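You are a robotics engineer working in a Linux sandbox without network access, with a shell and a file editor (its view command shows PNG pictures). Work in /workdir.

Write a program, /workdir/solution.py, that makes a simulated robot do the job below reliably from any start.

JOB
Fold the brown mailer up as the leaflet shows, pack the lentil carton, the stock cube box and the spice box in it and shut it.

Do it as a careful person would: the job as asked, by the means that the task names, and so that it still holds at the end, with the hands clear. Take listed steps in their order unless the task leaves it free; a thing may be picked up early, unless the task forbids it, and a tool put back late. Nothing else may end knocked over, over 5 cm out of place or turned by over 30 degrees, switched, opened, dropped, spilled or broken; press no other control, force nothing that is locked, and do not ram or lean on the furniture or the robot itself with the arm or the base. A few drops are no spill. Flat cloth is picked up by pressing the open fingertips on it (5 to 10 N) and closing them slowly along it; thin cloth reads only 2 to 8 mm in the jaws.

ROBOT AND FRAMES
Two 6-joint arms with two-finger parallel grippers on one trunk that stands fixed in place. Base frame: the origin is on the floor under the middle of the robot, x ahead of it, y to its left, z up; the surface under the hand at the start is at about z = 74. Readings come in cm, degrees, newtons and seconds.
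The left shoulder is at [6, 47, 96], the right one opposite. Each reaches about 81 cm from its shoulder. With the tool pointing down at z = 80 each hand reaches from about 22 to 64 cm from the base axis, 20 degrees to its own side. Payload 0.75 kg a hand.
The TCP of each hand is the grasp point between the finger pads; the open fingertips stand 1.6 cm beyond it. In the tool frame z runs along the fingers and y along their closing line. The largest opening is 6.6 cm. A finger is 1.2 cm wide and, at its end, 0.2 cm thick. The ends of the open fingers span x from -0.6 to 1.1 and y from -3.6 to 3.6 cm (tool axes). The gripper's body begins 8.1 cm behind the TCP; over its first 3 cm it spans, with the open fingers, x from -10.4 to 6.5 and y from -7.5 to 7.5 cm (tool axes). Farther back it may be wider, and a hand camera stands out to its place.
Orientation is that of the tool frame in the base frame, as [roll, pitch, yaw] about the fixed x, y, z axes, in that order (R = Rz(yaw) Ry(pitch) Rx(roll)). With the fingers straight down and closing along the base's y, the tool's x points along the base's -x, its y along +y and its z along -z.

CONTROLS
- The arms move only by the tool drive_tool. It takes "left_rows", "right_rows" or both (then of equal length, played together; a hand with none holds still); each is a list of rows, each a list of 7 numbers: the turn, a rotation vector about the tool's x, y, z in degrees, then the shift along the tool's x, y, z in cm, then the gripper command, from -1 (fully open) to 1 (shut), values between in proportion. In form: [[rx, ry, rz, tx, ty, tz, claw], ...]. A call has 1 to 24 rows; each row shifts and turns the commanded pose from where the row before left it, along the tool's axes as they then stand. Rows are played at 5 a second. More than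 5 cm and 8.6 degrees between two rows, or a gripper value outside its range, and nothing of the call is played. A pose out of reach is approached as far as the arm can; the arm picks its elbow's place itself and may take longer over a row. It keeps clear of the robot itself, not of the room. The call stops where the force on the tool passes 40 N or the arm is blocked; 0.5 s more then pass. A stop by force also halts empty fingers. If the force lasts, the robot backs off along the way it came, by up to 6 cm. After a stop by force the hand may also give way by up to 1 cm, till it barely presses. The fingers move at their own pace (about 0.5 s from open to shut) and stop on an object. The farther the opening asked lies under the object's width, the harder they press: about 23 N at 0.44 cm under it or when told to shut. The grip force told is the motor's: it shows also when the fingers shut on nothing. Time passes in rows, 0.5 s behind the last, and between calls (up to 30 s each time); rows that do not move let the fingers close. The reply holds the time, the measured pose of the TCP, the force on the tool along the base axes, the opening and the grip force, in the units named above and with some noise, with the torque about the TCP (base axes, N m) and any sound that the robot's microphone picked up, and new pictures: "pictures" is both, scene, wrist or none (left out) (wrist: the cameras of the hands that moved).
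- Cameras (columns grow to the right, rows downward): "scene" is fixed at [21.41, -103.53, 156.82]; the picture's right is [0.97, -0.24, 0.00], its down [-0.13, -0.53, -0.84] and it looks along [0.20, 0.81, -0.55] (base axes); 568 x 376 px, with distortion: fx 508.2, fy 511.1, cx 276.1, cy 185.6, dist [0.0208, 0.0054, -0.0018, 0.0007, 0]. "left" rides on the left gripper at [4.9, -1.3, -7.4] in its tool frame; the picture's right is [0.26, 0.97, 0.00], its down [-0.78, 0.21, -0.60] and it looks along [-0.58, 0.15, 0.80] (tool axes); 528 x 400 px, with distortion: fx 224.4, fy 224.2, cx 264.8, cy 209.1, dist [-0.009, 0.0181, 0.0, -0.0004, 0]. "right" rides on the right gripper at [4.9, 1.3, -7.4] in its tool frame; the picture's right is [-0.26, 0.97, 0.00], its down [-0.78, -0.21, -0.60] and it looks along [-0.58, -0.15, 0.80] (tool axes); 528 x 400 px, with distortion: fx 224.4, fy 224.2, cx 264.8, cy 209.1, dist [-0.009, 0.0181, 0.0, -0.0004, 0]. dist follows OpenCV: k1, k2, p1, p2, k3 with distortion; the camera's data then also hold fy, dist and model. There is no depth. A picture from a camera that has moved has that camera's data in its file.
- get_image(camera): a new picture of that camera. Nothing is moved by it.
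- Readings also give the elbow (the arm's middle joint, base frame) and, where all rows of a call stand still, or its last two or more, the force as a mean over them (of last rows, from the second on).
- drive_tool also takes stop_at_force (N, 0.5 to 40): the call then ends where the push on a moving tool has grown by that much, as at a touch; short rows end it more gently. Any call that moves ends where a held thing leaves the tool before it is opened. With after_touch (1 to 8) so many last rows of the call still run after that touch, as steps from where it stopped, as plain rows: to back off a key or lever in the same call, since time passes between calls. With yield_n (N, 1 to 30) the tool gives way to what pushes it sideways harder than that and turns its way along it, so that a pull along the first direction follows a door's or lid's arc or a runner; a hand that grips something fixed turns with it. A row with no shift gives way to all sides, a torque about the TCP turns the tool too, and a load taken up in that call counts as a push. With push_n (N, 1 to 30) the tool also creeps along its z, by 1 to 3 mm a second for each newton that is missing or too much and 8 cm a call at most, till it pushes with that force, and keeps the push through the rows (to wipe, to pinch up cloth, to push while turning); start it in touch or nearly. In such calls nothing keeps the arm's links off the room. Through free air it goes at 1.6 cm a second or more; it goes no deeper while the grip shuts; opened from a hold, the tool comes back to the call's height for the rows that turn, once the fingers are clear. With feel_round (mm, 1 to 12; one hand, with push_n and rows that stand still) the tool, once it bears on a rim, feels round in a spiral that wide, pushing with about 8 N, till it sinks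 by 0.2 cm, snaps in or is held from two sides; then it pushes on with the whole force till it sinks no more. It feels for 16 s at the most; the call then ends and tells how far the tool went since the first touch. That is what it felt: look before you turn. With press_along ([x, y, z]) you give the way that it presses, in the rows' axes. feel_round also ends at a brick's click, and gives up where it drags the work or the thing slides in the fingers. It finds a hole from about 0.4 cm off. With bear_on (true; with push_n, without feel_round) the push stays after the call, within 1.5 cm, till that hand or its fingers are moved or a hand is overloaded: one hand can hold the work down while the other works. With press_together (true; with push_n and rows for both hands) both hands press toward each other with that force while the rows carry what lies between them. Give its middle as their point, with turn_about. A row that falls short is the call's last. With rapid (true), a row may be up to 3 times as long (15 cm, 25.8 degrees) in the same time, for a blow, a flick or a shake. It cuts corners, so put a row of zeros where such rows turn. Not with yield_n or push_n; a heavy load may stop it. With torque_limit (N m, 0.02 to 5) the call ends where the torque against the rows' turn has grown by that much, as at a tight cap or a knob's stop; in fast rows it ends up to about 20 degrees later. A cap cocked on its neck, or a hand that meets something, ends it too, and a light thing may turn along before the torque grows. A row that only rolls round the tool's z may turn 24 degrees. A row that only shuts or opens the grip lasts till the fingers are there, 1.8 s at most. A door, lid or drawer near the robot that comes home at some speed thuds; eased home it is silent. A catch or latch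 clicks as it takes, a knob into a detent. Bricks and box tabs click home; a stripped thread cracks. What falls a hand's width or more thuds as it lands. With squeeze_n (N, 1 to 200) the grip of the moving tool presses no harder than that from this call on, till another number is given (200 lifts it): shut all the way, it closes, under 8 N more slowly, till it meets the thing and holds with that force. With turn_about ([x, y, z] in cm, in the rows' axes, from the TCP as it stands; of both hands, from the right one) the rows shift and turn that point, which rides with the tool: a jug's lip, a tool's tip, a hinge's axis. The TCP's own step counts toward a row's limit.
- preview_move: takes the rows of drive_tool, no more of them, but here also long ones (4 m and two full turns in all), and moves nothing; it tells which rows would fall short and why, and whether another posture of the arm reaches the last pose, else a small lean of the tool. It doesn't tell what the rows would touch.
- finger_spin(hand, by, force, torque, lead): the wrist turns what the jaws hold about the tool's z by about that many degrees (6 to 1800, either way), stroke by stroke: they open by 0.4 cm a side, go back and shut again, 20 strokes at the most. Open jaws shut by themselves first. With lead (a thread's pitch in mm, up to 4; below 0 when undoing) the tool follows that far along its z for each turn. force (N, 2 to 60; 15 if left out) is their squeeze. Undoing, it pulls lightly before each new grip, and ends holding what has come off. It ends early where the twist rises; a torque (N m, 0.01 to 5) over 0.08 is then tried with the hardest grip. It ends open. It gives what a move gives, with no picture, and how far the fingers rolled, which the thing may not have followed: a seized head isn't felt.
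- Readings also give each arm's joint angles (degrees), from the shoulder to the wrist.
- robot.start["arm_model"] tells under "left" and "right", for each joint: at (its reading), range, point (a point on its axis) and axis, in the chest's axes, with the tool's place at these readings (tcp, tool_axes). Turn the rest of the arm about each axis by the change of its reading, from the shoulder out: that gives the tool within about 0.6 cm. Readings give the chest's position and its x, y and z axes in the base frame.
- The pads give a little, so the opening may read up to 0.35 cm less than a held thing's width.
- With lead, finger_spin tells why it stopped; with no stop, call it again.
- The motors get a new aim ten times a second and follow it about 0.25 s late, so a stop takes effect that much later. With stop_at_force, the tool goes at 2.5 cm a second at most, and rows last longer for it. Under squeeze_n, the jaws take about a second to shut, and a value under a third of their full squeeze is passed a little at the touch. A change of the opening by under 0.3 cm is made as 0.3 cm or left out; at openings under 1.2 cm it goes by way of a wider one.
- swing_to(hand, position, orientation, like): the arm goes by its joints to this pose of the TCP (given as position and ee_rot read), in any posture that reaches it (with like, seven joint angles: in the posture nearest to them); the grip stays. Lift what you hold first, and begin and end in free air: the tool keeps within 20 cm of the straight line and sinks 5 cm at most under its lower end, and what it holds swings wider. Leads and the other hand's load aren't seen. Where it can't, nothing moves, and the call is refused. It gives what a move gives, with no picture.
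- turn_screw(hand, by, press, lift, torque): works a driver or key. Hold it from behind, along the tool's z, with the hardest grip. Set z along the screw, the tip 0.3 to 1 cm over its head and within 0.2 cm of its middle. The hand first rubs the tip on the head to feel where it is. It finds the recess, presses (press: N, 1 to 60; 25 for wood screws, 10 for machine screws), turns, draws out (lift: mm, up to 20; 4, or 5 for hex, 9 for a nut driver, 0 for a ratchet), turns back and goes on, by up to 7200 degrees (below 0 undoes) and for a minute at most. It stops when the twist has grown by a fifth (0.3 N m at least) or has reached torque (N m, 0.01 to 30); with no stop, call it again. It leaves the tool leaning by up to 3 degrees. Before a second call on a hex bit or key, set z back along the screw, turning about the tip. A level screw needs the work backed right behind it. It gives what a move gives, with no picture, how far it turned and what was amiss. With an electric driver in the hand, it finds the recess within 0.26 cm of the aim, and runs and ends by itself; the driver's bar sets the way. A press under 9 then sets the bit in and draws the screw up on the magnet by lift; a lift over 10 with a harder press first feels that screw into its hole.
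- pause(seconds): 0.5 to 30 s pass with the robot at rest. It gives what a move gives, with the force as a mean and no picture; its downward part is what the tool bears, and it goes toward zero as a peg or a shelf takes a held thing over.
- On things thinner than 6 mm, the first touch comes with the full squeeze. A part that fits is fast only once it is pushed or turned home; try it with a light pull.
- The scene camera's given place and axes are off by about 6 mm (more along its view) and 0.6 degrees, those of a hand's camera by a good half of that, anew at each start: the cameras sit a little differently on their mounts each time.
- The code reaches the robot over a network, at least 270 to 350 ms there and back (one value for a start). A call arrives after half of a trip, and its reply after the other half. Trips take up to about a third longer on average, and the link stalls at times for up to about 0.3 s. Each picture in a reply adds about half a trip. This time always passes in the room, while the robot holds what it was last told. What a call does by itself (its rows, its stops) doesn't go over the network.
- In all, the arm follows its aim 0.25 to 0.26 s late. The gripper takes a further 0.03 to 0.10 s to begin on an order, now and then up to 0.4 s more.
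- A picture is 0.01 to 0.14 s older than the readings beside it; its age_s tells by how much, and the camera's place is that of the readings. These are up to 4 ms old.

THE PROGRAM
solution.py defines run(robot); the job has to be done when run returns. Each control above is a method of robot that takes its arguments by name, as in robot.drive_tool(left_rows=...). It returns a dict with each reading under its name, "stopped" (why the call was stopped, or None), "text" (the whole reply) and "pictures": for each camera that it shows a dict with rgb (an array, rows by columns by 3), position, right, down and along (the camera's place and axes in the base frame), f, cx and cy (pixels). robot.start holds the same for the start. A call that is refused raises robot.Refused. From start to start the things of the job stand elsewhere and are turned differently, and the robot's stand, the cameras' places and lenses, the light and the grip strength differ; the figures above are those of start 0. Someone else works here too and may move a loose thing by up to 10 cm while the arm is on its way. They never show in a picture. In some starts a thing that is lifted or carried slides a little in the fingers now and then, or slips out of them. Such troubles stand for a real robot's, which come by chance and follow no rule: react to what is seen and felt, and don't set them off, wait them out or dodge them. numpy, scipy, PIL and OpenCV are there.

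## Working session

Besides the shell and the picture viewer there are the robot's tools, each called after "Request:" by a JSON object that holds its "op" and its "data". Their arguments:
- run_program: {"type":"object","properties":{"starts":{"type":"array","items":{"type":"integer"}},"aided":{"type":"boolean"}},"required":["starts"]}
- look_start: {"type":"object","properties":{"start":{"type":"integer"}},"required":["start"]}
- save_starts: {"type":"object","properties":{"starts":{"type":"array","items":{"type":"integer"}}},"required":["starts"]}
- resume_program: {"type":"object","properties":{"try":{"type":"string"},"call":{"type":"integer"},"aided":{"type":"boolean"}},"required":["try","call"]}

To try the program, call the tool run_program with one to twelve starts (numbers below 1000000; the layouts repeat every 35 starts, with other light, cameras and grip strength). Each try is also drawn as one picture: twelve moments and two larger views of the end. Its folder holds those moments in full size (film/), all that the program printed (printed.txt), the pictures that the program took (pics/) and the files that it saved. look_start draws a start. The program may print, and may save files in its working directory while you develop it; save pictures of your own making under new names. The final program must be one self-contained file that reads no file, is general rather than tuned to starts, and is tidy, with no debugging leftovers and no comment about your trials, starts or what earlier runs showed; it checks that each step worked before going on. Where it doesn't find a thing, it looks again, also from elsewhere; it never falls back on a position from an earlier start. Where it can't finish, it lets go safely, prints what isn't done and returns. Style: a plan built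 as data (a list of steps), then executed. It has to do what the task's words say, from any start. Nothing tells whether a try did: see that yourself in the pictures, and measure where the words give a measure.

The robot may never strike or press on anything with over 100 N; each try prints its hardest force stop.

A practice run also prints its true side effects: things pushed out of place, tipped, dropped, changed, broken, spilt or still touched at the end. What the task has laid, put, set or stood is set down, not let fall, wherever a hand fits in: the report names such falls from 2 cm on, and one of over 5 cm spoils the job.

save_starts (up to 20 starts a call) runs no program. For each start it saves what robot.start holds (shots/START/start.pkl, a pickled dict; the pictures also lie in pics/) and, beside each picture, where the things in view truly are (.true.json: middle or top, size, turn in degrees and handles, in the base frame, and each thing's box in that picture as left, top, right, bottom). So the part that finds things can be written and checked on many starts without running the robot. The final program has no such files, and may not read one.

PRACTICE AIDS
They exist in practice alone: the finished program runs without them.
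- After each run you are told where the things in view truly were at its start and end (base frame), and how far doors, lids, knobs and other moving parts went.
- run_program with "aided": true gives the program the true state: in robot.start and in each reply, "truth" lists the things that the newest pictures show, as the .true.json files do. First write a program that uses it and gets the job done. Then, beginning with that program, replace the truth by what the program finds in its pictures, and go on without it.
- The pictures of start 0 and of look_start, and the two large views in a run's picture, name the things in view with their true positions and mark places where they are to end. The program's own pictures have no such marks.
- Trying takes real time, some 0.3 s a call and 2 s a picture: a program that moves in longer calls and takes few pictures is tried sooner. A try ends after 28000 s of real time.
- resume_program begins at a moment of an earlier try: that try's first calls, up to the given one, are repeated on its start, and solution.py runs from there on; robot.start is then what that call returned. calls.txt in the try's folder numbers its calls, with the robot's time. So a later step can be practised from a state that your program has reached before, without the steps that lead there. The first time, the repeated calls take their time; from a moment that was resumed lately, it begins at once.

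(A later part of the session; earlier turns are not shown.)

Request:
{"op": "run_program", "data": {"starts": [0,9,34,3,4,6,8,10], "aided": true}}

```text
start 0: the program ran to its end; ended at 1475 s after 698 calls; force stops 0; side effects: none; picture: runs/068_start0/film.png
truly, at the start (base frame, cm): brown mailer middle [33.6, -3.4, 74.1], turned -93.0 degrees; lentil carton middle [42.2, 25.1, 74.9], turned -101.0 degrees; brown mailer inside top [34.0, -3.4, 74.3], turned -93.0 degrees; stock cube box middle [47.4, 14.7, 74.9], turned -113.0 degrees; spice box middle [50.0, -24.7, 74.9], turned -76.0 degrees; brown mailer right outer wall middle [33.0, -16.1, 74.1], turned to -0.0 degrees (shut 90.0, open 0.0); brown mailer right wall top middle [32.8, -19.4, 74.1], turned to 0.0 degrees (shut 90.0, open 0.0); brown mailer right back ear middle [41.7, -15.9, 74.1], turned to 0.0 degrees (shut 90.0, open 0.0); brown mailer back wall middle [42.4, -3.8, 74.1], turned to -0.0 degrees (shut 90.0, open 0.0); brown mailer right front ear middle [24.4, -15.0, 74.1], turned to -0.0 degrees (shut 90.0, open 0.0); brown mailer front wall middle [24.9, -2.9, 74.1], turned to 0.0 degrees (shut 90.0, open 0.0); brown mailer right inner wall middle [32.7, -22.5, 74.1], turned to 0.0 degrees (shut 90.0, open 0.0); brown mailer left wall top middle [34.4, 12.6, 74.1], turned to 0.0 degrees (shut 90.0, open 0.0); brown mailer left outer wall middle [34.3, 9.3, 74.1], turned to -0.0 degrees (shut 90.0, open 0.0); brown mailer left inner wall middle [34.6, 15.8, 74.1], turned to 0.0 degrees (shut 90.0, open 0.0); brown mailer right lid wing middle [50.6, -15.1, 74.1], turned to 0.0 degrees (shut 90.0, open 0.0)
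truly, at the end (base frame, cm): brown mailer left wall top middle [39.3, 10.7, 80.0], turned to 88.6 degrees (shut 90.0, open 0.0); brown mailer right wall top middle [39.8, -8.4, 80.0], turned to 82.7 degrees (shut 90.0, open 0.0); brown mailer left outer wall middle [39.3, 11.0, 77.1], turned to 89.5 degrees (shut 90.0, open 0.0); brown mailer right outer wall middle [39.8, -8.7, 77.1], turned to 89.6 degrees (shut 90.0, open 0.0); brown mailer left inner wall middle [39.3, 10.3, 77.1], turned to 90.7 degrees (shut 90.0, open 0.0); brown mailer right inner wall middle [39.8, -8.0, 77.2], turned to 96.5 degrees (shut 90.0, open 0.0); brown mailer left lid wing middle [39.3, 9.7, 77.6], turned to 94.8 degrees (shut 90.0, open 0.0); brown mailer right lid wing middle [39.8, -7.2, 77.6], turned to 99.2 degrees (shut 90.0, open 0.0); eight-sided hub middle [26.0, -38.5, 77.9], turned -90.0 degrees; brown mailer lid middle [39.6, 1.2, 79.7], turned to 91.1 degrees (shut 90.0, open 0.0); brown mailer front wall middle [33.6, 1.0, 77.0], turned to 89.2 degrees (shut 90.0, open 0.0); brown mailer tuck flap middle [33.9, 1.0, 76.9], turned to 88.5 degrees (shut 90.0, open 0.0); marble foot middle [40.0, -38.5, 76.7], turned -90.0 degrees; brown mailer back wall middle [45.4, 1.3, 77.1], turned to 91.2 degrees (shut 90.0, open 0.0); yoghurt maker cover middle [34.2, 56.0, 79.6], turned 180.0 degrees; square post middle [54.5, -43.0, 75.2], turned -98.0 degrees
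truly, parts that move: brown mailer right outer wall turns from 90 (shut) to 0 (open) degrees: -0 at the start, -0.2 to 90.5 on the way, 89.6 at the end; brown mailer right wall top turns from 90 (shut) to 0 (open) degrees: 0 at the start, -0.2 to 98 on the way, 82.7 at the end; brown mailer right back ear turns from 90 (shut) to 0 (open) degrees: 0 at the start, -14.5 to 163.5 on the way, 89.5 at the end; brown mailer back wall turns from 90 (shut) to 0 (open) degrees: -0 at the start, -0.1 to 148.5 on the way, 91.2 at the end; brown mailer right front ear turns from 90 (shut) to 0 (open) degrees: -0 at the start, -36.1 to 159 on the way, 89.5 at the end; brown mailer front wall turns from 90 (shut) to 0 (open) degrees: 0 at the start, 0 to 148.4 on the way, 89.2 at the end; brown mailer right inner wall turns from 90 (shut) to 0 (open) degrees: 0 at the start, 0 to 98.9 on the way, 96.5 at the end; brown mailer left wall top turns from 90 (shut) to 0 (open) degrees: 0 at the start, -0.1 to 98.9 on the way, 88.6 at the end
done

start 9: the program ran to its end; ended at 1528 s after 739 calls; force stops 0; side effects: none; picture: runs/068_start9/film.png
truly, at the start (base frame, cm): brown mailer middle [34.4, -4.4, 74.1], turned -81.0 degrees; lentil carton middle [41.4, 27.6, 74.9], turned -57.0 degrees; brown mailer inside top [34.8, -4.3, 74.3], turned -81.0 degrees; stock cube box middle [47.1, 17.8, 74.9], turned -55.0 degrees; spice box middle [55.4, -20.4, 74.9], turned -55.0 degrees; brown mailer right outer wall middle [36.4, -17.0, 74.1], turned to -0.0 degrees (shut 90.0, open 0.0); brown mailer right front ear middle [27.7, -17.6, 74.1], turned to -0.0 degrees (shut 90.0, open 0.0); brown mailer right wall top middle [36.9, -20.1, 74.1],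 turned to 0.0 degrees (shut 90.0, open 0.0); brown mailer right inner wall middle [37.4, -23.3, 74.1], turned to 0.0 degrees (shut 90.0, open 0.0); brown mailer front wall middle [25.8, -5.7, 74.1], turned to 0.0 degrees (shut 90.0, open 0.0); brown mailer right back ear middle [44.9, -15.0, 74.1], turned to 0.0 degrees (shut 90.0, open 0.0); brown mailer back wall middle [43.2, -3.0, 74.1], turned to -0.0 degrees (shut 90.0, open 0.0); brown mailer left inner wall middle [31.5, 14.6, 74.1], turned to 0.0 degrees (shut 90.0, open 0.0); brown mailer left wall top middle [32.0, 11.4, 74.1], turned to 0.0 degrees (shut 90.0, open 0.0); brown mailer left outer wall middle [32.5, 8.2, 74.1], turned to -0.0 degrees (shut 90.0, open 0.0); brown mailer left back ear middle [41.1, 8.9, 74.1], turned to 0.0 degrees (shut 90.0, open 0.0)
truly, at the end (base frame, cm): brown mailer middle [45.3, 2.2, 74.1], turned -78.0 degrees; lentil carton middle [44.6, 7.1, 75.2], turned -79.0 degrees; brown mailer inside top [45.7, 2.3, 74.3], turned -78.0 degrees; stock cube box middle [46.9, -2.7, 75.2], turned -79.0 degrees; spice box middle [45.9, 2.0, 75.2], turned -79.0 degrees; brown mailer left lid wing middle [43.2, 10.5, 81.6], turned to 94.0 degrees (shut 90.0, open 0.0); brown mailer left wall top middle [43.3, 11.5, 79.9], turned to 93.4 degrees (shut 90.0, open 0.0); brown mailer left outer wall middle [43.2, 11.8, 77.1], turned to 89.5 degrees (shut 90.0, open 0.0); brown mailer left inner wall middle [43.4, 11.1, 77.1], turned to 85.9 degrees (shut 90.0, open 0.0); brown mailer right lid wing middle [46.8, -6.1, 81.6], turned to 98.4 degrees (shut 90.0, open 0.0); brown mailer right wall top middle [47.3, -7.1, 80.0], turned to 82.0 degrees (shut 90.0, open 0.0); brown mailer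 tuck flap middle [39.4, 0.9, 85.7], turned to 52.8 degrees (shut 90.0, open 0.0); brown mailer right outer wall middle [47.3, -7.4, 77.1], turned to 89.6 degrees (shut 90.0, open 0.0); brown mailer right inner wall middle [47.2, -6.8, 77.2], turned to 97.2 degrees (shut 90.0, open 0.0); brown mailer lid middle [46.3, 2.4, 83.2], turned to 53.9 degrees (shut 90.0, open 0.0); marble foot middle [40.0, -38.5, 76.7], turned -90.0 degrees
truly, parts that move: brown mailer right outer wall turns from 90 (shut) to 0 (open) degrees: -0 at the start, -0.2 to 90.5 on the way, 89.6 at the end; brown mailer right front ear turns from 90 (shut) to 0 (open) degrees: -0 at the start, -36.2 to 158.2 on the way, 89.5 at the end; brown mailer right wall top turns from 90 (shut) to 0 (open) degrees: 0 at the start, -0.4 to 98.1 on the way, 82 at the end; brown mailer right inner wall turns from 90 (shut) to 0 (open) degrees: 0 at the start, -0.1 to 105.6 on the way, 97.2 at the end; brown mailer front wall turns from 90 (shut) to 0 (open) degrees: 0 at the start, 0 to 148.5 on the way, 90.9 at the end; brown mailer right back ear turns from 90 (shut) to 0 (open) degrees: 0 at the start, -17.7 to 162.6 on the way, 89.5 at the end; brown mailer back wall turns from 90 (shut) to 0 (open) degrees: -0 at the start, -0 to 149.6 on the way, 91.2 at the end; brown mailer left inner wall turns from 90 (shut) to 0 (open) degrees: 0 at the start, 0 to 104.4 on the way, 85.9 at the end
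FAILED at 29 shut the lid: it does not look right

start 34: the program ran to its end; ended at 537 s after 295 calls; force stops 0; side effects: none; picture: runs/068_start34/film.png
truly, at the start (base frame, cm): brown mailer middle [36.0, 1.8, 74.1], turned -99.0 degrees; lentil carton middle [41.9, 32.1, 74.9], turned -119.0 degrees; brown mailer inside top [36.4, 1.7, 74.3], turned -99.0 degrees; stock cube box middle [54.1, 24.4, 74.9], turned -91.0 degrees; spice box middle [57.5, -21.5, 74.9], turned -82.0 degrees; brown mailer right outer wall middle [34.1, -10.8, 74.1], turned to -0.0 degrees (shut 90.0, open 0.0); brown mailer right wall top middle [33.6, -14.0, 74.1], turned to 0.0 degrees (shut 90.0, open 0.0); brown mailer right inner wall middle [33.1, -17.2, 74.1], turned to 0.0 degrees (shut 90.0, open 0.0); brown mailer left inner wall middle [38.8, 20.7, 74.1], turned to 0.0 degrees (shut 90.0, open 0.0); brown mailer right front ear middle [25.6, -8.9, 74.1], turned to -0.0 degrees (shut 90.0, open 0.0); brown mailer right back ear middle [42.7, -11.5, 74.1], turned to 0.0 degrees (shut 90.0, open 0.0); brown mailer left wall top middle [38.3, 17.6, 74.1], turned to 0.0 degrees (shut 90.0, open 0.0); brown mailer left outer wall middle [37.9, 14.4, 74.1], turned to -0.0 degrees (shut 90.0, open 0.0); brown mailer left front ear middle [29.2, 15.0, 74.1], turned to -0.0 degrees (shut 90.0, open 0.0); brown mailer front wall middle [27.3, 3.1, 74.1], turned to 0.0 degrees (shut 90.0, open 0.0); brown mailer back wall middle [44.7, 0.5, 74.1], turned to -0.0 degrees (shut 90.0, open 0.0)
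truly, at the end (base frame, cm): brown mailer middle [35.8, -2.0, 74.2], turned -77.0 degrees; lentil carton middle [50.9, 36.4, 74.9], turned -83.0 degrees; brown mailer inside top [36.2, -2.0, 74.3], turned -77.0 degrees; stock cube box middle [55.9, 27.8, 74.9], turned -83.0 degrees; spice box middle [57.5, -21.5, 74.9], turned -82.0 degrees; brown mailer left inner wall middle [31.5, 16.5, 74.9], turned to 14.8 degrees (shut 90.0, open 0.0); brown mailer right front ear middle [30.1, -15.7, 74.9], turned to 15.7 degrees (shut 90.0, open 0.0); brown mailer left wall top middle [32.2, 13.5, 74.2], turned to 1.0 degrees (shut 90.0, open 0.0); brown mailer left outer wall middle [32.9, 10.4, 74.2], turned to -0.0 degrees (shut 90.0, open 0.0); brown mailer right inner wall middle [40.1, -20.6, 75.0], turned to 17.5 degrees (shut 90.0, open 0.0); brown mailer right wall top middle [39.4, -17.6, 74.2], turned to -0.3 degrees (shut 90.0, open 0.0); brown mailer left front ear middle [24.6, 7.8, 74.2], turned to 0.0 degrees (shut 90.0, open 0.0); eight-sided hub middle [26.0, -38.5, 77.9], turned -90.0 degrees; brown mailer right outer wall middle [38.7, -14.5, 74.2], turned to 0.0 degrees (shut 90.0, open 0.0); brown mailer left back ear middle [41.5, 11.7, 74.2], turned to 0.0 degrees (shut 90.0, open 0.0); marble foot middle [40.0, -38.5, 76.7], turned -90.0 degrees
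truly, parts that move: brown mailer right outer wall turns from 90 (shut) to 0 (open) degrees: -0 at the start, -0.2 to 0.1 on the way, 0 at the end; brown mailer right wall top turns from 90 (shut) to 0 (open) degrees: 0 at the start, -0.3 to 0.9 on the way, -0.3 at the end; brown mailer right inner wall turns from 90 (shut) to 0 (open) degrees: 0 at the start, 0 to 43.3 on the way, 17.5 at the end; brown mailer left inner wall turns from 90 (shut) to 0 (open) degrees: 0 at the start, -0.1 to 38.4 on the way, 14.8 at the end; brown mailer right front ear turns from 90 (shut) to 0 (open) degrees: -0 at the start, -0 to 41.5 on the way, 15.7 at the end; brown mailer right back ear turns from 90 (shut) to 0 (open) degrees: 0 at the start, 0 to 0.1 on the way, 0.1 at the end; brown mailer left wall top turns from 90 (shut) to 0 (open) degrees: 0 at the start, -0.4 to 8.1 on the way, 1 at the end; brown mailer left outer wall turns from 90 (shut) to 0 (open) degrees: -0 at the start, -0.2 to -0 on the way, -0 at the end
FAILED at 8 lift the left back ear: the left hand cannot reach [41.1 11.4 76.1]

start 3: the program ran to its end; ended at 1348 s after 655 calls; force stops 0; side effects: none; picture: runs/068_start3/film.png
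truly, at the start (base frame, cm): brown mailer middle [36.3, -7.9, 74.1], turned -66.0 degrees; lentil carton middle [42.5, 26.2, 74.9], turned -60.0 degrees; brown mailer inside top [36.7, -7.7, 74.3], turned -66.0 degrees; stock cube box middle [46.7, 18.0, 74.9], turned -91.0 degrees; spice box middle [54.0, -23.8, 74.9], turned -83.0 degrees; brown mailer front wall middle [28.3, -11.5, 74.1], turned to 0.0 degrees (shut 90.0, open 0.0); brown mailer right front ear middle [33.4, -22.5, 74.1], turned to -0.0 degrees (shut 90.0, open 0.0); brown mailer left wall top middle [29.7, 6.7, 74.1], turned to 0.0 degrees (shut 90.0, open 0.0); brown mailer left inner wall middle [28.4, 9.6, 74.1], turned to 0.0 degrees (shut 90.0, open 0.0); brown mailer left back ear middle [39.2, 6.7, 74.1], turned to 0.0 degrees (shut 90.0, open 0.0); brown mailer left outer wall middle [31.0, 3.7, 74.1], turned to -0.0 degrees (shut 90.0, open 0.0); brown mailer right outer wall middle [41.6, -19.5, 74.1], turned to -0.0 degrees (shut 90.0, open 0.0); brown mailer right wall top middle [42.9, -22.4, 74.1], turned to 0.0 degrees (shut 90.0, open 0.0); brown mailer right inner wall middle [44.2, -25.3, 74.1], turned to 0.0 degrees (shut 90.0, open 0.0); brown mailer left lid wing middle [47.8, 9.2, 74.1], turned to 0.0 degrees (shut 90.0, open 0.0); brown mailer left front ear middle [23.4, -0.4, 74.1], turned to -0.0 degrees (shut 90.0, open 0.0)
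truly, at the end (base frame, cm): brown mailer right wall top middle [38.5, -8.6, 80.0], turned to 82.0 degrees (shut 90.0, open 0.0); brown mailer left wall top middle [39.3, 10.4, 79.9], turned to 91.7 degrees (shut 90.0, open 0.0); brown mailer right outer wall middle [38.5, -8.9, 77.1], turned to 89.6 degrees (shut 90.0, open 0.0); brown mailer right inner wall middle [38.6, -8.2, 77.2], turned to 97.2 degrees (shut 90.0, open 0.0); brown mailer right lid wing middle [38.6, -7.6, 77.6], turned to 95.7 degrees (shut 90.0, open 0.0); brown mailer left outer wall middle [39.3, 10.8, 77.1], turned to 89.5 degrees (shut 90.0, open 0.0); brown mailer left inner wall middle [39.3, 10.1, 77.1], turned to 87.6 degrees (shut 90.0, open 0.0); brown mailer left lid wing middle [39.3, 9.4, 77.6], turned to 94.5 degrees (shut 90.0, open 0.0); eight-sided hub middle [26.0, -38.5, 77.9], turned -90.0 degrees; brown mailer lid middle [39.0, 0.9, 79.7], turned to 91.1 degrees (shut 90.0, open 0.0); brown mailer front wall middle [33.0, 1.2, 77.0], turned to 89.2 degrees (shut 90.0, open 0.0); brown mailer tuck flap middle [33.3, 1.1, 76.9], turned to 88.5 degrees (shut 90.0, open 0.0); marble foot middle [40.0, -38.5, 76.7], turned -90.0 degrees; brown mailer back wall middle [44.8, 0.7, 77.1], turned to 91.2 degrees (shut 90.0, open 0.0); yoghurt maker cover middle [34.2, 56.0, 79.6], turned 180.0 degrees; square post middle [54.5, -43.0, 75.2], turned -98.0 degrees
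truly, parts that move: brown mailer front wall turns from 90 (shut) to 0 (open) degrees: 0 at the start, 0 to 149.5 on the way, 89.2 at the end; brown mailer right front ear turns from 90 (shut) to 0 (open) degrees: -0 at the start, -37.3 to 160.9 on the way, 89.5 at the end; brown mailer left wall top turns from 90 (shut) to 0 (open) degrees: 0 at the start, -0.1 to 98.6 on the way, 91.7 at the end; brown mailer left inner wall turns from 90 (shut) to 0 (open) degrees: 0 at the start, 0 to 109.4 on the way, 87.6 at the end; brown mailer left back ear turns from 90 (shut) to 0 (open) degrees: 0 at the start, -41 to 160.4 on the way, 89.5 at the end; brown mailer left outer wall turns from 90 (shut) to 0 (open) degrees: -0 at the start, -0.2 to 90.5 on the way, 89.5 at the end; brown mailer right outer wall turns from 90 (shut) to 0 (open) degrees: -0 at the start, -0.2 to 90.5 on the way, 89.6 at the end; brown mailer right wall top turns from 90 (shut) to 0 (open) degrees: 0 at the start, -0.4 to 98.8 on the way, 82 at the end
done

start 4: the program ran to its end; ended at 1304 s after 605 calls; force stops 0; side effects: none; picture: runs/068_start4/film.png
truly, at the start (base frame, cm): brown mailer middle [32.6, 4.9, 74.1], turned -109.0 degrees; lentil carton middle [48.7, 27.8, 74.9], turned -96.0 degrees; brown mailer inside top [33.0, 4.8, 74.3], turned -109.0 degrees; stock cube box middle [51.7, 17.3, 74.9], turned -76.0 degrees; spice box middle [42.0, -19.0, 74.9], turned -110.0 degrees; brown mailer left inner wall middle [38.9, 23.0, 74.1], turned to 0.0 degrees (shut 90.0, open 0.0); brown mailer left wall top middle [37.9, 20.0, 74.1], turned to 0.0 degrees (shut 90.0, open 0.0); brown mailer left outer wall middle [36.8, 16.9, 74.1], turned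 to -0.0 degrees (shut 90.0, open 0.0); brown mailer left front ear middle [28.4, 19.2, 74.1], turned to -0.0 degrees (shut 90.0, open 0.0); brown mailer left back ear middle [44.8, 13.5, 74.1], turned to 0.0 degrees (shut 90.0, open 0.0); brown mailer front wall middle [24.3, 7.8, 74.1], turned to 0.0 degrees (shut 90.0, open 0.0); brown mailer left lid wing middle [52.8, 9.4, 74.1], turned to 0.0 degrees (shut 90.0, open 0.0); brown mailer right outer wall middle [28.4, -7.1, 74.1], turned to -0.0 degrees (shut 90.0, open 0.0); brown mailer right wall top middle [27.4, -10.2, 74.1], turned to 0.0 degrees (shut 90.0, open 0.0); brown mailer right inner wall middle [26.3, -13.2, 74.1], turned to 0.0 degrees (shut 90.0, open 0.0); brown mailer back wall middle [41.0, 2.0, 74.1], turned to -0.0 degrees (shut 90.0, open 0.0)
truly, at the end (base frame, cm): brown mailer right wall top middle [38.0, -8.1, 80.0], turned to 82.7 degrees (shut 90.0, open 0.0); brown mailer left wall top middle [38.0, 10.9, 79.9], turned to 93.8 degrees (shut 90.0, open 0.0); brown mailer right outer wall middle [38.0, -8.5, 77.1], turned to 89.6 degrees (shut 90.0, open 0.0); brown mailer right inner wall middle [38.0, -7.8, 77.2], turned to 96.5 degrees (shut 90.0, open 0.0); brown mailer left outer wall middle [38.0, 11.2, 77.1], turned to 89.5 degrees (shut 90.0, open 0.0); brown mailer right lid wing middle [37.9, -7.1, 77.6], turned to 95.9 degrees (shut 90.0, open 0.0); brown mailer left lid wing middle [38.0, 10.0, 77.6], turned to 93.4 degrees (shut 90.0, open 0.0); brown mailer left inner wall middle [38.0, 10.5, 77.1], turned to 85.5 degrees (shut 90.0, open 0.0); eight-sided hub middle [26.0, -38.5, 77.9], turned -90.0 degrees; brown mailer lid middle [38.0, 1.4, 79.7], turned to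 91.0 degrees (shut 90.0, open 0.0); brown mailer front wall middle [32.0, 1.4, 77.0], turned to 89.1 degrees (shut 90.0, open 0.0); brown mailer tuck flap middle [32.3, 1.4, 76.9], turned to 88.6 degrees (shut 90.0, open 0.0); marble foot middle [40.0, -38.5, 76.7], turned -90.0 degrees; brown mailer back wall middle [43.8, 1.4, 77.1], turned to 91.3 degrees (shut 90.0, open 0.0); yoghurt maker cover middle [34.2, 56.0, 79.6], turned 180.0 degrees; square post middle [54.5, -43.0, 75.2], turned -98.0 degrees
truly, parts that move: brown mailer left inner wall turns from 90 (shut) to 0 (open) degrees: 0 at the start, -0.6 to 109 on the way, 85.5 at the end; brown mailer left wall top turns from 90 (shut) to 0 (open) degrees: 0 at the start, -0.3 to 98.7 on the way, 93.8 at the end; brown mailer left outer wall turns from 90 (shut) to 0 (open) degrees: -0 at the start, -0.2 to 90.6 on the way, 89.5 at the end; brown mailer left front ear turns from 90 (shut) to 0 (open) degrees: -0 at the start, -27.8 to 166.2 on the way, 89.5 at the end; brown mailer left back ear turns from 90 (shut) to 0 (open) degrees: 0 at the start, -37.6 to 162.8 on the way, 89.5 at the end; brown mailer front wall turns from 90 (shut) to 0 (open) degrees: 0 at the start, 0 to 148.2 on the way, 89.1 at the end; brown mailer left lid wing turns from 90 (shut) to 0 (open) degrees: 0 at the start, 0 to 162.2 on the way, 93.4 at the end; brown mailer right outer wall turns from 90 (shut) to 0 (open) degrees: -0 at the start, -0.2 to 90.5 on the way, 89.6 at the end
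done

start 6: the program ran to its end; ended at 517 s after 291 calls; force stops 0; side effects: none; picture: runs/068_start6/film.png
truly, at the start (base frame, cm): brown mailer middle [29.8, 1.0, 74.1], turned -74.0 degrees; lentil carton middle [42.3, 23.9, 74.9], turned -113.0 degrees; stock cube box middle [52.4, 22.4, 74.9], turned -86.0 degrees; spice box middle [58.7, -8.1, 74.9], turned -80.0 degrees; brown mailer right wall top middle [34.1, -14.4, 74.1], turned to 0.0 degrees (shut 90.0, open 0.0); brown mailer right inner wall middle [35.0, -17.4, 74.1], turned to 0.0 degrees (shut 90.0, open 0.0); brown mailer right back ear middle [41.4, -8.3, 74.1], turned to 0.0 degrees (shut 90.0, open 0.0); brown mailer right outer wall middle [33.2, -11.2, 74.1], turned to -0.0 degrees (shut 90.0, open 0.0); brown mailer right lid wing middle [49.6, -4.6, 74.1], turned to 0.0 degrees (shut 90.0, open 0.0); brown mailer back wall middle [38.2, 3.4, 74.1], turned to -0.0 degrees (shut 90.0, open 0.0); brown mailer lid middle [46.5, 5.8, 74.1], turned to -0.0 degrees (shut 90.0, open 0.0); brown mailer left lid wing middle [43.7, 16.2, 74.1], turned to 0.0 degrees (shut 90.0, open 0.0); brown mailer front wall middle [21.3, -1.3, 74.1], turned to 0.0 degrees (shut 90.0, open 0.0); brown mailer left back ear middle [34.8, 15.0, 74.1], turned to 0.0 degrees (shut 90.0, open 0.0); yoghurt maker cover middle [34.2, 56.0, 79.6], turned 180.0 degrees; marble foot middle [40.0, -38.5, 76.7], turned -90.0 degrees
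truly, at the end (base frame, cm): brown mailer middle [34.3, -1.6, 74.2], turned -75.0 degrees; lentil carton middle [50.1, 36.8, 74.9], turned -82.0 degrees; brown mailer inside top [34.7, -1.5, 74.3], turned -75.0 degrees; stock cube box middle [55.5, 28.3, 74.9], turned -82.0 degrees; spice box middle [58.4, -22.5, 74.9], turned -90.0 degrees; brown mailer left inner wall middle [29.3, 16.7, 75.0], turned to 16.1 degrees (shut 90.0, open 0.0); brown mailer right front ear middle [29.1, -15.5, 75.0], turned to 18.6 degrees (shut 90.0, open 0.0); brown mailer left wall top middle [30.1, 13.8, 74.2], turned to 1.0 degrees (shut 90.0, open 0.0); brown mailer left outer wall middle [30.9, 10.7, 74.2], turned to 0.0 degrees (shut 90.0, open 0.0); brown mailer right inner wall middle [39.3, -20.0, 75.0], turned to 16.8 degrees (shut 90.0, open 0.0); brown mailer right wall top middle [38.5, -17.1, 74.2], turned to 0.8 degrees (shut 90.0, open 0.0); brown mailer left front ear middle [22.7, 7.7, 74.2], turned to 0.0 degrees (shut 90.0, open 0.0); eight-sided hub middle [26.0, -38.5, 77.9], turned -90.0 degrees; brown mailer right outer wall middle [37.6, -13.9, 74.2], turned to -0.1 degrees (shut 90.0, open 0.0); brown mailer left back ear middle [39.5, 12.3, 74.2], turned to 0.1 degrees (shut 90.0, open 0.0); brown mailer front wall middle [25.8, -4.0, 74.2], turned to 0.0 degrees (shut 90.0, open 0.0)
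truly, parts that move: brown mailer right wall top turns from 90 (shut) to 0 (open) degrees: 0 at the start, -0.2 to 5.1 on the way, 0.8 at the end; brown mailer right inner wall turns from 90 (shut) to 0 (open) degrees: 0 at the start, 0 to 42.7 on the way, 16.8 at the end; brown mailer right back ear turns from 90 (shut) to 0 (open) degrees: 0 at the start, 0 to 0.1 on the way, 0.1 at the end; brown mailer right outer wall turns from 90 (shut) to 0 (open) degrees: -0 at the start, -0.2 to -0 on the way, -0.1 at the end; brown mailer right lid wing turns from 90 (shut) to 0 (open) degrees: 0 at the start, 0 to 0 on the way, 0 at the end; brown mailer back wall turns from 90 (shut) to 0 (open) degrees: -0 at the start, -0 to -0 on the way, -0 at the end; brown mailer lid turns from 90 (shut) to 0 (open) degrees: -0 at the start, -0 to 0.1 on the way, 0 at the end; brown mailer left lid wing turns from 90 (shut) to 0 (open) degrees: 0 at the start, 0 to 0.1 on the way, 0.1 at the end
FAILED at 8 lift the left back ear: the left hand cannot reach [39.7 11.7 76.4]

start 8: the program ran to its end; ended at 1379 s after 682 calls; force stops 0; side effects: none; picture: runs/068_start8/film.png
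truly, at the start (base frame, cm): brown mailer middle [36.6, -5.5, 74.1], turned -82.0 degrees; lentil carton middle [52.4, 28.8, 74.9], turned -109.0 degrees; brown mailer inside top [37.0, -5.4, 74.3], turned -82.0 degrees; stock cube box middle [50.4, 15.4, 74.9], turned -71.0 degrees; spice box middle [55.2, -24.8, 74.9], turned -77.0 degrees; brown mailer left inner wall middle [34.0, 13.5, 74.1], turned to 0.0 degrees (shut 90.0, open 0.0); brown mailer left wall top middle [34.4, 10.4, 74.1], turned to 0.0 degrees (shut 90.0, open 0.0); brown mailer left outer wall middle [34.9, 7.2, 74.1], turned to -0.0 degrees (shut 90.0, open 0.0); brown mailer right front ear middle [29.6, -18.6, 74.1], turned to -0.0 degrees (shut 90.0, open 0.0); brown mailer right outer wall middle [38.3, -18.1, 74.1], turned to -0.0 degrees (shut 90.0, open 0.0); brown mailer front wall middle [27.9, -6.7, 74.1], turned to 0.0 degrees (shut 90.0, open 0.0); brown mailer left front ear middle [26.4, 5.3, 74.1], turned to -0.0 degrees (shut 90.0, open 0.0); brown mailer right wall top middle [38.8, -21.3, 74.1], turned to 0.0 degrees (shut 90.0, open 0.0); brown mailer left back ear middle [43.5, 7.7, 74.1], turned to 0.0 degrees (shut 90.0, open 0.0); brown mailer right inner wall middle [39.2, -24.5, 74.1], turned to 0.0 degrees (shut 90.0, open 0.0); brown mailer right back ear middle [46.8, -16.3, 74.1], turned to 0.0 degrees (shut 90.0, open 0.0)
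truly, at the end (base frame, cm): brown mailer right wall top middle [40.1, -8.5, 80.0], turned to 84.1 degrees (shut 90.0, open 0.0); brown mailer left wall top middle [40.2, 10.5, 79.9], turned to 91.3 degrees (shut 90.0, open 0.0); brown mailer right outer wall middle [40.1, -8.9, 77.1], turned to 89.5 degrees (shut 90.0, open 0.0); brown mailer left outer wall middle [40.2, 10.8, 77.1], turned to 89.5 degrees (shut 90.0, open 0.0); brown mailer right inner wall middle [40.1, -8.1, 77.2], turned to 95.2 degrees (shut 90.0, open 0.0); brown mailer left inner wall middle [40.2, 10.1, 77.1], turned to 88.0 degrees (shut 90.0, open 0.0); brown mailer left lid wing middle [40.2, 9.5, 77.6], turned to 95.5 degrees (shut 90.0, open 0.0); brown mailer right lid wing middle [40.1, -7.4, 77.6], turned to 98.5 degrees (shut 90.0, open 0.0); eight-sided hub middle [26.0, -38.5, 77.9], turned -90.0 degrees; brown mailer lid middle [40.2, 1.0, 79.7], turned to 91.1 degrees (shut 90.0, open 0.0); brown mailer front wall middle [34.2, 1.0, 77.0], turned to 89.2 degrees (shut 90.0, open 0.0); brown mailer tuck flap middle [34.5, 1.0, 76.9], turned to 88.5 degrees (shut 90.0, open 0.0); marble foot middle [40.0, -38.5, 76.7], turned -90.0 degrees; brown mailer back wall middle [46.0, 1.0, 77.1], turned to 91.2 degrees (shut 90.0, open 0.0); square post middle [54.5, -43.0, 75.2], turned -98.0 degrees; yoghurt maker cover middle [34.2, 56.0, 79.6], turned 180.0 degrees
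truly, parts that move: brown mailer left inner wall turns from 90 (shut) to 0 (open) degrees: 0 at the start, -0.2 to 109.2 on the way, 88 at the end; brown mailer left wall top turns from 90 (shut) to 0 (open) degrees: 0 at the start, -0.4 to 98.8 on the way, 91.3 at the end; brown mailer left outer wall turns from 90 (shut) to 0 (open) degrees: -0 at the start, -0.4 to 90.6 on the way, 89.5 at the end; brown mailer right front ear turns from 90 (shut) to 0 (open) degrees: -0 at the start, -37.6 to 159.1 on the way, 89.5 at the end; brown mailer right outer wall turns from 90 (shut) to 0 (open) degrees: -0 at the start, -0.1 to 90.5 on the way, 89.5 at the end; brown mailer front wall turns from 90 (shut) to 0 (open) degrees: 0 at the start, 0 to 149.7 on the way, 89.2 at the end; brown mailer left front ear turns from 90 (shut) to 0 (open) degrees: -0 at the start, -34.2 to 166.6 on the way, 89.5 at the end; brown mailer right wall top turns from 90 (shut) to 0 (open) degrees: 0 at the start, -0.5 to 97.9 on the way, 84.1 at the end
done

start 10: the program ran to its end; ended at 832 s after 384 calls; force stops 0; side effects: none; picture: runs/068_start10/film.png
truly, at the start (base frame, cm): brown mailer middle [34.5, 0.3, 74.1], turned -95.0 degrees; lentil carton middle [38.6, 26.8, 74.9], turned -67.0 degrees; brown mailer inside top [34.9, 0.2, 74.3], turned -95.0 degrees; stock cube box middle [50.7, 20.0, 74.9], turned -111.0 degrees; spice box middle [51.0, -30.0, 74.9], turned -73.0 degrees; brown mailer right back ear middle [42.1, -12.6, 74.1], turned to 0.0 degrees (shut 90.0, open 0.0); brown mailer right outer wall middle [33.4, -12.4, 74.1], turned to -0.0 degrees (shut 90.0, open 0.0); brown mailer right wall top middle [33.1, -15.6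, 74.1], turned to 0.0 degrees (shut 90.0, open 0.0); brown mailer right inner wall middle [32.8, -18.8, 74.1], turned to 0.0 degrees (shut 90.0, open 0.0); brown mailer right lid wing middle [51.0, -12.1, 74.1], turned to 0.0 degrees (shut 90.0, open 0.0); brown mailer back wall middle [43.3, -0.5, 74.1], turned to -0.0 degrees (shut 90.0, open 0.0); brown mailer right front ear middle [24.8, -11.0, 74.1], turned to -0.0 degrees (shut 90.0, open 0.0); brown mailer lid middle [51.9, -1.3, 74.1], turned to -0.0 degrees (shut 90.0, open 0.0); brown mailer front wall middle [25.8, 1.1, 74.1], turned to 0.0 degrees (shut 90.0, open 0.0); brown mailer left outer wall middle [35.7, 13.0, 74.1], turned to -0.0 degrees (shut 90.0, open 0.0); brown mailer left wall top middle [36.0, 16.2, 74.1], turned to 0.0 degrees (shut 90.0, open 0.0)
truly, at the end (base frame, cm): brown mailer middle [40.9, 4.1, 74.1], turned -85.0 degrees; lentil carton middle [50.0, 35.9, 74.9], turned -83.0 degrees; brown mailer inside top [41.3, 4.1, 74.3], turned -85.0 degrees; stock cube box middle [55.6, 27.4, 74.9], turned -83.0 degrees; spice box middle [57.4, -22.8, 74.9], turned -91.0 degrees; brown mailer left lid wing middle [45.7, 15.3, 85.8], turned to 1.5 degrees (shut 90.0, open 0.0); brown mailer right front ear middle [35.3, -8.5, 76.9], turned to -14.0 degrees (shut 90.0, open 0.0); brown mailer left inner wall middle [39.3, 23.0, 75.0], turned to 16.5 degrees (shut 90.0, open 0.0); brown mailer right lid wing middle [47.6, -6.2, 85.8], turned to -1.3 degrees (shut 90.0, open 0.0); brown mailer right inner wall middle [42.5, -14.9, 75.0], turned to 15.7 degrees (shut 90.0, open 0.0); brown mailer left wall top middle [39.5, 20.0, 74.2], turned to 0.5 degrees (shut 90.0, open 0.0); brown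 mailer left front ear middle [36.8, 13.1, 77.0], turned to 94.0 degrees (shut 90.0, open 0.0); brown mailer right wall top middle [42.2, -11.9, 74.2], turned to 0.5 degrees (shut 90.0, open 0.0); brown mailer left outer wall middle [39.8, 16.8, 74.2], turned to 0.0 degrees (shut 90.0, open 0.0); brown mailer left back ear middle [43.4, 13.7, 76.9], turned to 93.3 degrees (shut 90.0, open 0.0); brown mailer right outer wall middle [41.9, -8.6, 74.2], turned to 0.3 degrees (shut 90.0, open 0.0)
truly, parts that move: brown mailer right back ear turns from 90 (shut) to 0 (open) degrees: 0 at the start, -16.8 to 161.3 on the way, 93.1 at the end; brown mailer right outer wall turns from 90 (shut) to 0 (open) degrees: -0 at the start, -0.2 to 1.9 on the way, 0.3 at the end; brown mailer right wall top turns from 90 (shut) to 0 (open) degrees: 0 at the start, -0.2 to 6.5 on the way, 0.5 at the end; brown mailer right inner wall turns from 90 (shut) to 0 (open) degrees: 0 at the start, -0.4 to 40.8 on the way, 15.7 at the end; brown mailer right lid wing turns from 90 (shut) to 0 (open) degrees: 0 at the start, -1.6 to 0 on the way, -1.3 at the end; brown mailer back wall turns from 90 (shut) to 0 (open) degrees: -0 at the start, -0 to 149.3 on the way, 89.8 at the end; brown mailer right front ear turns from 90 (shut) to 0 (open) degrees: -0 at the start, -36.6 to 48.9 on the way, -14 at the end; brown mailer lid turns from 90 (shut) to 0 (open) degrees: -0 at the start, -1.2 to 1.5 on the way, 1.5 at the end
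FAILED at 14 push the walls upright: it does not look right
```

```bash
cd /workdir; python3 sum.py 68-68 | cut -c1-420; awk '/^4 /{f=1} f&&/look|^[0-9]|FAIL/' runs/068_start34/dev.txt | cut -c1-150; grep lift_edge runs/068_start34/moves.txt | tail -32 | cut -c1-120 | head -24
```

```text
068_start0 | done | err 0.3 q 0.71
    5:17 6x3:0>0>19 7x2:0>16 8:15 9:83 10x2: 11:83 12:92,94 13:96,94 14:87,88 15:80,99cc 17:82,97cc 22:le 2.4..7.5 st -8.3..-3.7 23:le 2.7..7.7 st -8.7..-4.1 sp -3.0..1.5 24x2:le 2.0..7.1 st -7.2..-2.7 sp -2.7..1.9 26:95 27:99 29:91,88
068_start10 | FAILED at 14 push the walls upright: it does not look right | err 0.2 q 0.72
    1x2: !the lentil carton is no longer where it was 5x3:0>0>16 6:18 7:17 8x2:0>17 9:83 11:82 12:-14,93 13:94,93 14x3:76,89>76,90>77,90
068_start3 | done | err 0.3 q 0.66
    3x2: !the spice box is no longer where it was 4x2: 5x3:0>0>16 6:19 7:17 8:17 9:82 11:83 12:93,93 13:94,92 14:89,90 15:80,99cc 17:80,99cc 22:le 2.5..7.5 st -8.0..-3.4 23:le 2.8..7.9 st -8.6..-4.0 sp -2.9..1.6 24:le 2.2..7.3 st -7.1..-2.4 sp -2.5..2.2 26:95 27:97 29:91,88
068_start34 | FAILED at 8 lift the left back ear: the left hand cannot reach [41.1 11.4 76.1] | err 0.1 q 0.89
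    5x2:1>18 6:16 7x4:0>1>0>15 8x5:0>0>0>0>0 !the left hand cannot reach [41.  11.7 76.4] !the left hand cannot reach [41.1 11.4 76.1]
068_start4 | done | err 0.3 q 0.63
    4x2: 5:17 6x2:0>19 7:17 8:14 9:83 11:84 12:92,93 13:96,94 14:85,88 15:81,98cc 17:81,98cc 22:le 2.4..7.7 st -8.7..-4.1 23:le 2.5..7.6 st -8.8..-4.1 sp -3.1..1.9 24:le 2.0..7.2 st -7.2..-2.5 sp -2.6..2.1 26:94 27:97 29:91,89
068_start6 | FAILED at 8 lift the left back ear: the left hand cannot reach [39.7 11.7 76.4] | err 0.1 q 0.84
    5:17 6:19 7x3:0>1>16 8x5:0>0>0>0>0 !the left hand cannot reach [39.4 12.6 76.4] !the left hand cannot reach [39.6 12.1 76.4] !the left hand cannot reach [39.7 11.7 76.4]
068_start8 | done | err 11.4 q 0.11
    1x2: !the lentil carton is no longer where it was 4x3: !the mailer cannot be made out 5:18 6:2 7:16 8:15 9x2:-0>85 !a pose was out of reach 11:83 12:92,94 13:96,94 14:89,88 15:80,99cc 17:80,99cc 22:le 2.4..7.4 st -8.4..-3.8 23:le 2.6..7.8 st -8.6..-4.1 sp -3.0..1.7 24:le 2.1..7.2 st -7.2..-2.6 sp -2.5..2.1 26:96 27:99 29:91,88
068_start9 | FAILED at 29 shut the lid: it does not look right | err 0.3 q 0.65
    4x2: 5:17 6x5:0>0>0>0>18 7:17 8:16 9:83 10x2: 11:87 12:91,94 13:95,95 14:83,90 15:80,100cc 17:81,99cc 22:le 2.4..7.5 st -8.7..-4.2 23:le 2.5..7.5 st -8.9..-4.3 sp -3.0..1.5 24x2:le 2.5..7.5 st -7.2..-2.6 sp -2.4..2.1 26:94 27:99 29x3:53,53>54,54>54,53
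4 slide the blank between the hands #72
  look [34.1  1.7] 11.8 q[0.93] err [0. 0.] -0.1
5 lift the right side's edge #81
  look [34.1  1.9] 11.7 q[0.91] err [0.1 0. ] -0.2 Ri=0/1
  look [34.2  2.3] 12.4 q[0.91] err [0. 0.] -0.2 Ri=16/18
6 lift the right front ear #115
  look [34.1  3.2] 13.3 q[0.92] err [ 0. -0.] -0.3 Rfe=14/16
7 lift the left side's edge #132
  look [34.6  2.1] 14.2 q[0.93] err [ 0. -0.] -0.0 Li=0/0
  look [34.8  1.5] 14.7 q[0.93] err [ 0. -0.] -0.1 Li=1/1
  look [35.1  0.7] 15.0 q[0.9] err [ 0. -0.] -0.3 Li=0/0
  look [35.1  0.3] 14.4 q[0.9] err [ 0. -0.] -0.4 Li=16/15
8 lift the left back ear #200
  look [35.3 -0.1] 14.3 q[0.89] err [0. 0.] -0.2 Lbe=-0/0
  look [35.4 -0.6] 14.4 q[0.9] err [-0.  0.] -0.4 Lbe=-1/0
  look [35.4 -1.2] 14.3 q[0.91] err [-0.   0.1] -0.5 Lbe=-0/0
  FAILED: the left hand cannot reach [41.  11.7 76.4]
  look [35.5 -1.6] 14.0 q[0.9] err [-0.  0.] -0.1 Lbe=-0/0
  FAILED: the left hand cannot reach [41.1 11.4 76.1]
  look [35.6 -1.9] 13.8 q[0.91] err [-0. -0.] -0.4 Lbe=-0/0
FAILED at 8 lift the left back ear: the left hand cannot reach [41.1 11.4 76.1]
#225 lift_edge:1397 l [ 8.8 11.7  0.3] e[ 0.2 -0.1 -0. ] r1 w6.12 F[  8. -11.   7.]
#226 lift_edge:1399 l [ 8.8 12.   0.2] e[ 0.2  0.3 -0.1] r0 w5.28 F[ 5. -2.  9.]
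#227 lift_edge:1403 l [ 8.6 12.1  0.4] e[ 0.   0.4 -0.4] r1 w5.84 F[ 2. -3. -4.]
#228 lift_edge:1404 l [ 8.7 12.4 11.8] e[ 0.1 -0.  -0.2] r0 w6.56 F[ 1. -1. -5.]
#235 lift_edge:1384 l [ 8.6 12.8  0.9] e[ 0.  0. -0.] r0 w6.16 F[-4.  6.  3.]
#236 lift_edge:1385 l [ 8.8 12.6  0.4] e[ 0.2 -0.2  0.1] r0 w6.16 F[-3.  5. 11.]
#237 lift_edge:1387 l [ 8.6 13.   0.4] e[0.  0.1 0. ] r0 w6.16 F[ 0. -1. 15.]
#238 lift_edge:1392 l [ 8.6 12.9  0.3] e[-0.   0.1 -0.1] r1 w6.16 F[-3.  6.  5.]
#239 lift_edge:1394 l [ 8.8 12.4  0.3] e[ 0.2  0.7 -0.1] r2 w6.24 F[-7. 12. 10.]
#240 lift_edge:1394 l [ 8.8 12.2  0.3] e[ 0.2  0.7 -0.1] r2 w6.24 F[-7. 13.  9.]
#241 lift_edge:1394 l [ 8.9 11.9  0.3] e[ 0.3  0.7 -0.1] r1 w6.2 F[-4. 10.  7.]
#242 lift_edge:1397 l [ 8.8 11.6  0.3] e[ 0.2 -0.1 -0. ] r0 w6.08 F[ 7. -9.  9.]
#243 lift_edge:1399 l [ 8.8 12.   0.3] e[ 0.2  0.3 -0. ] r0 w5.2 F[ 3. -2.  9.]
#244 lift_edge:1403 l [ 8.5 12.   0.6] e[-0.1  0.3 -0.2] r1 w5.84 F[ 1. -1. -4.]
#245 lift_edge:1404 l [ 8.7 12.4 12. ] e[ 0.1 -0.1 -0. ] r0 w6.6 F[ 1. -1. -4.]
#252 lift_edge:1384 l [ 8.6 12.9  0.9] e[ 0.   0.1 -0. ] r0 w6.2 F[-3.  7.  2.]
#253 lift_edge:1385 l [ 8.8 12.7  0.4] e[ 0.2 -0.1  0.1] r0 w6.16 F[-2.  3. 12.]
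#254 lift_edge:1387 l [ 8.6 12.9  0.4] e[-0.   0.1  0. ] r0 w6.2 F[ 1.  0. 14.]
#255 lift_edge:1392 l [ 8.6 12.9  0.4] e[-0.   0.1 -0. ] r0 w6.2 F[-5.  7.  4.]
#256 lift_edge:1394 l [ 8.7 12.2  0.3] e[ 0.1  0.5 -0.1] r1 w6.24 F[-4.  8.  4.]
#257 lift_edge:1394 l [ 8.8 11.8  0.4] e[ 0.2  0.3 -0. ] r1 w6.24 F[-4.  7.  3.]
#258 lift_edge:1397 l [ 8.8 11.9  0.3] e[ 0.2  0.2 -0. ] r0 w6.16 F[ 5. -8. 11.]
#259 lift_edge:1399 l [ 8.8 12.1  0.2] e[ 0.2  0.4 -0.1] r0 w5.68 F[ 3. -0. 10.]
#259 lift_edge:1401 l [ 8.8 12.1  0.2] e[ 0.2  0.4 -0.1] r0 w5.68 F[ 3. -0. 10.]
```

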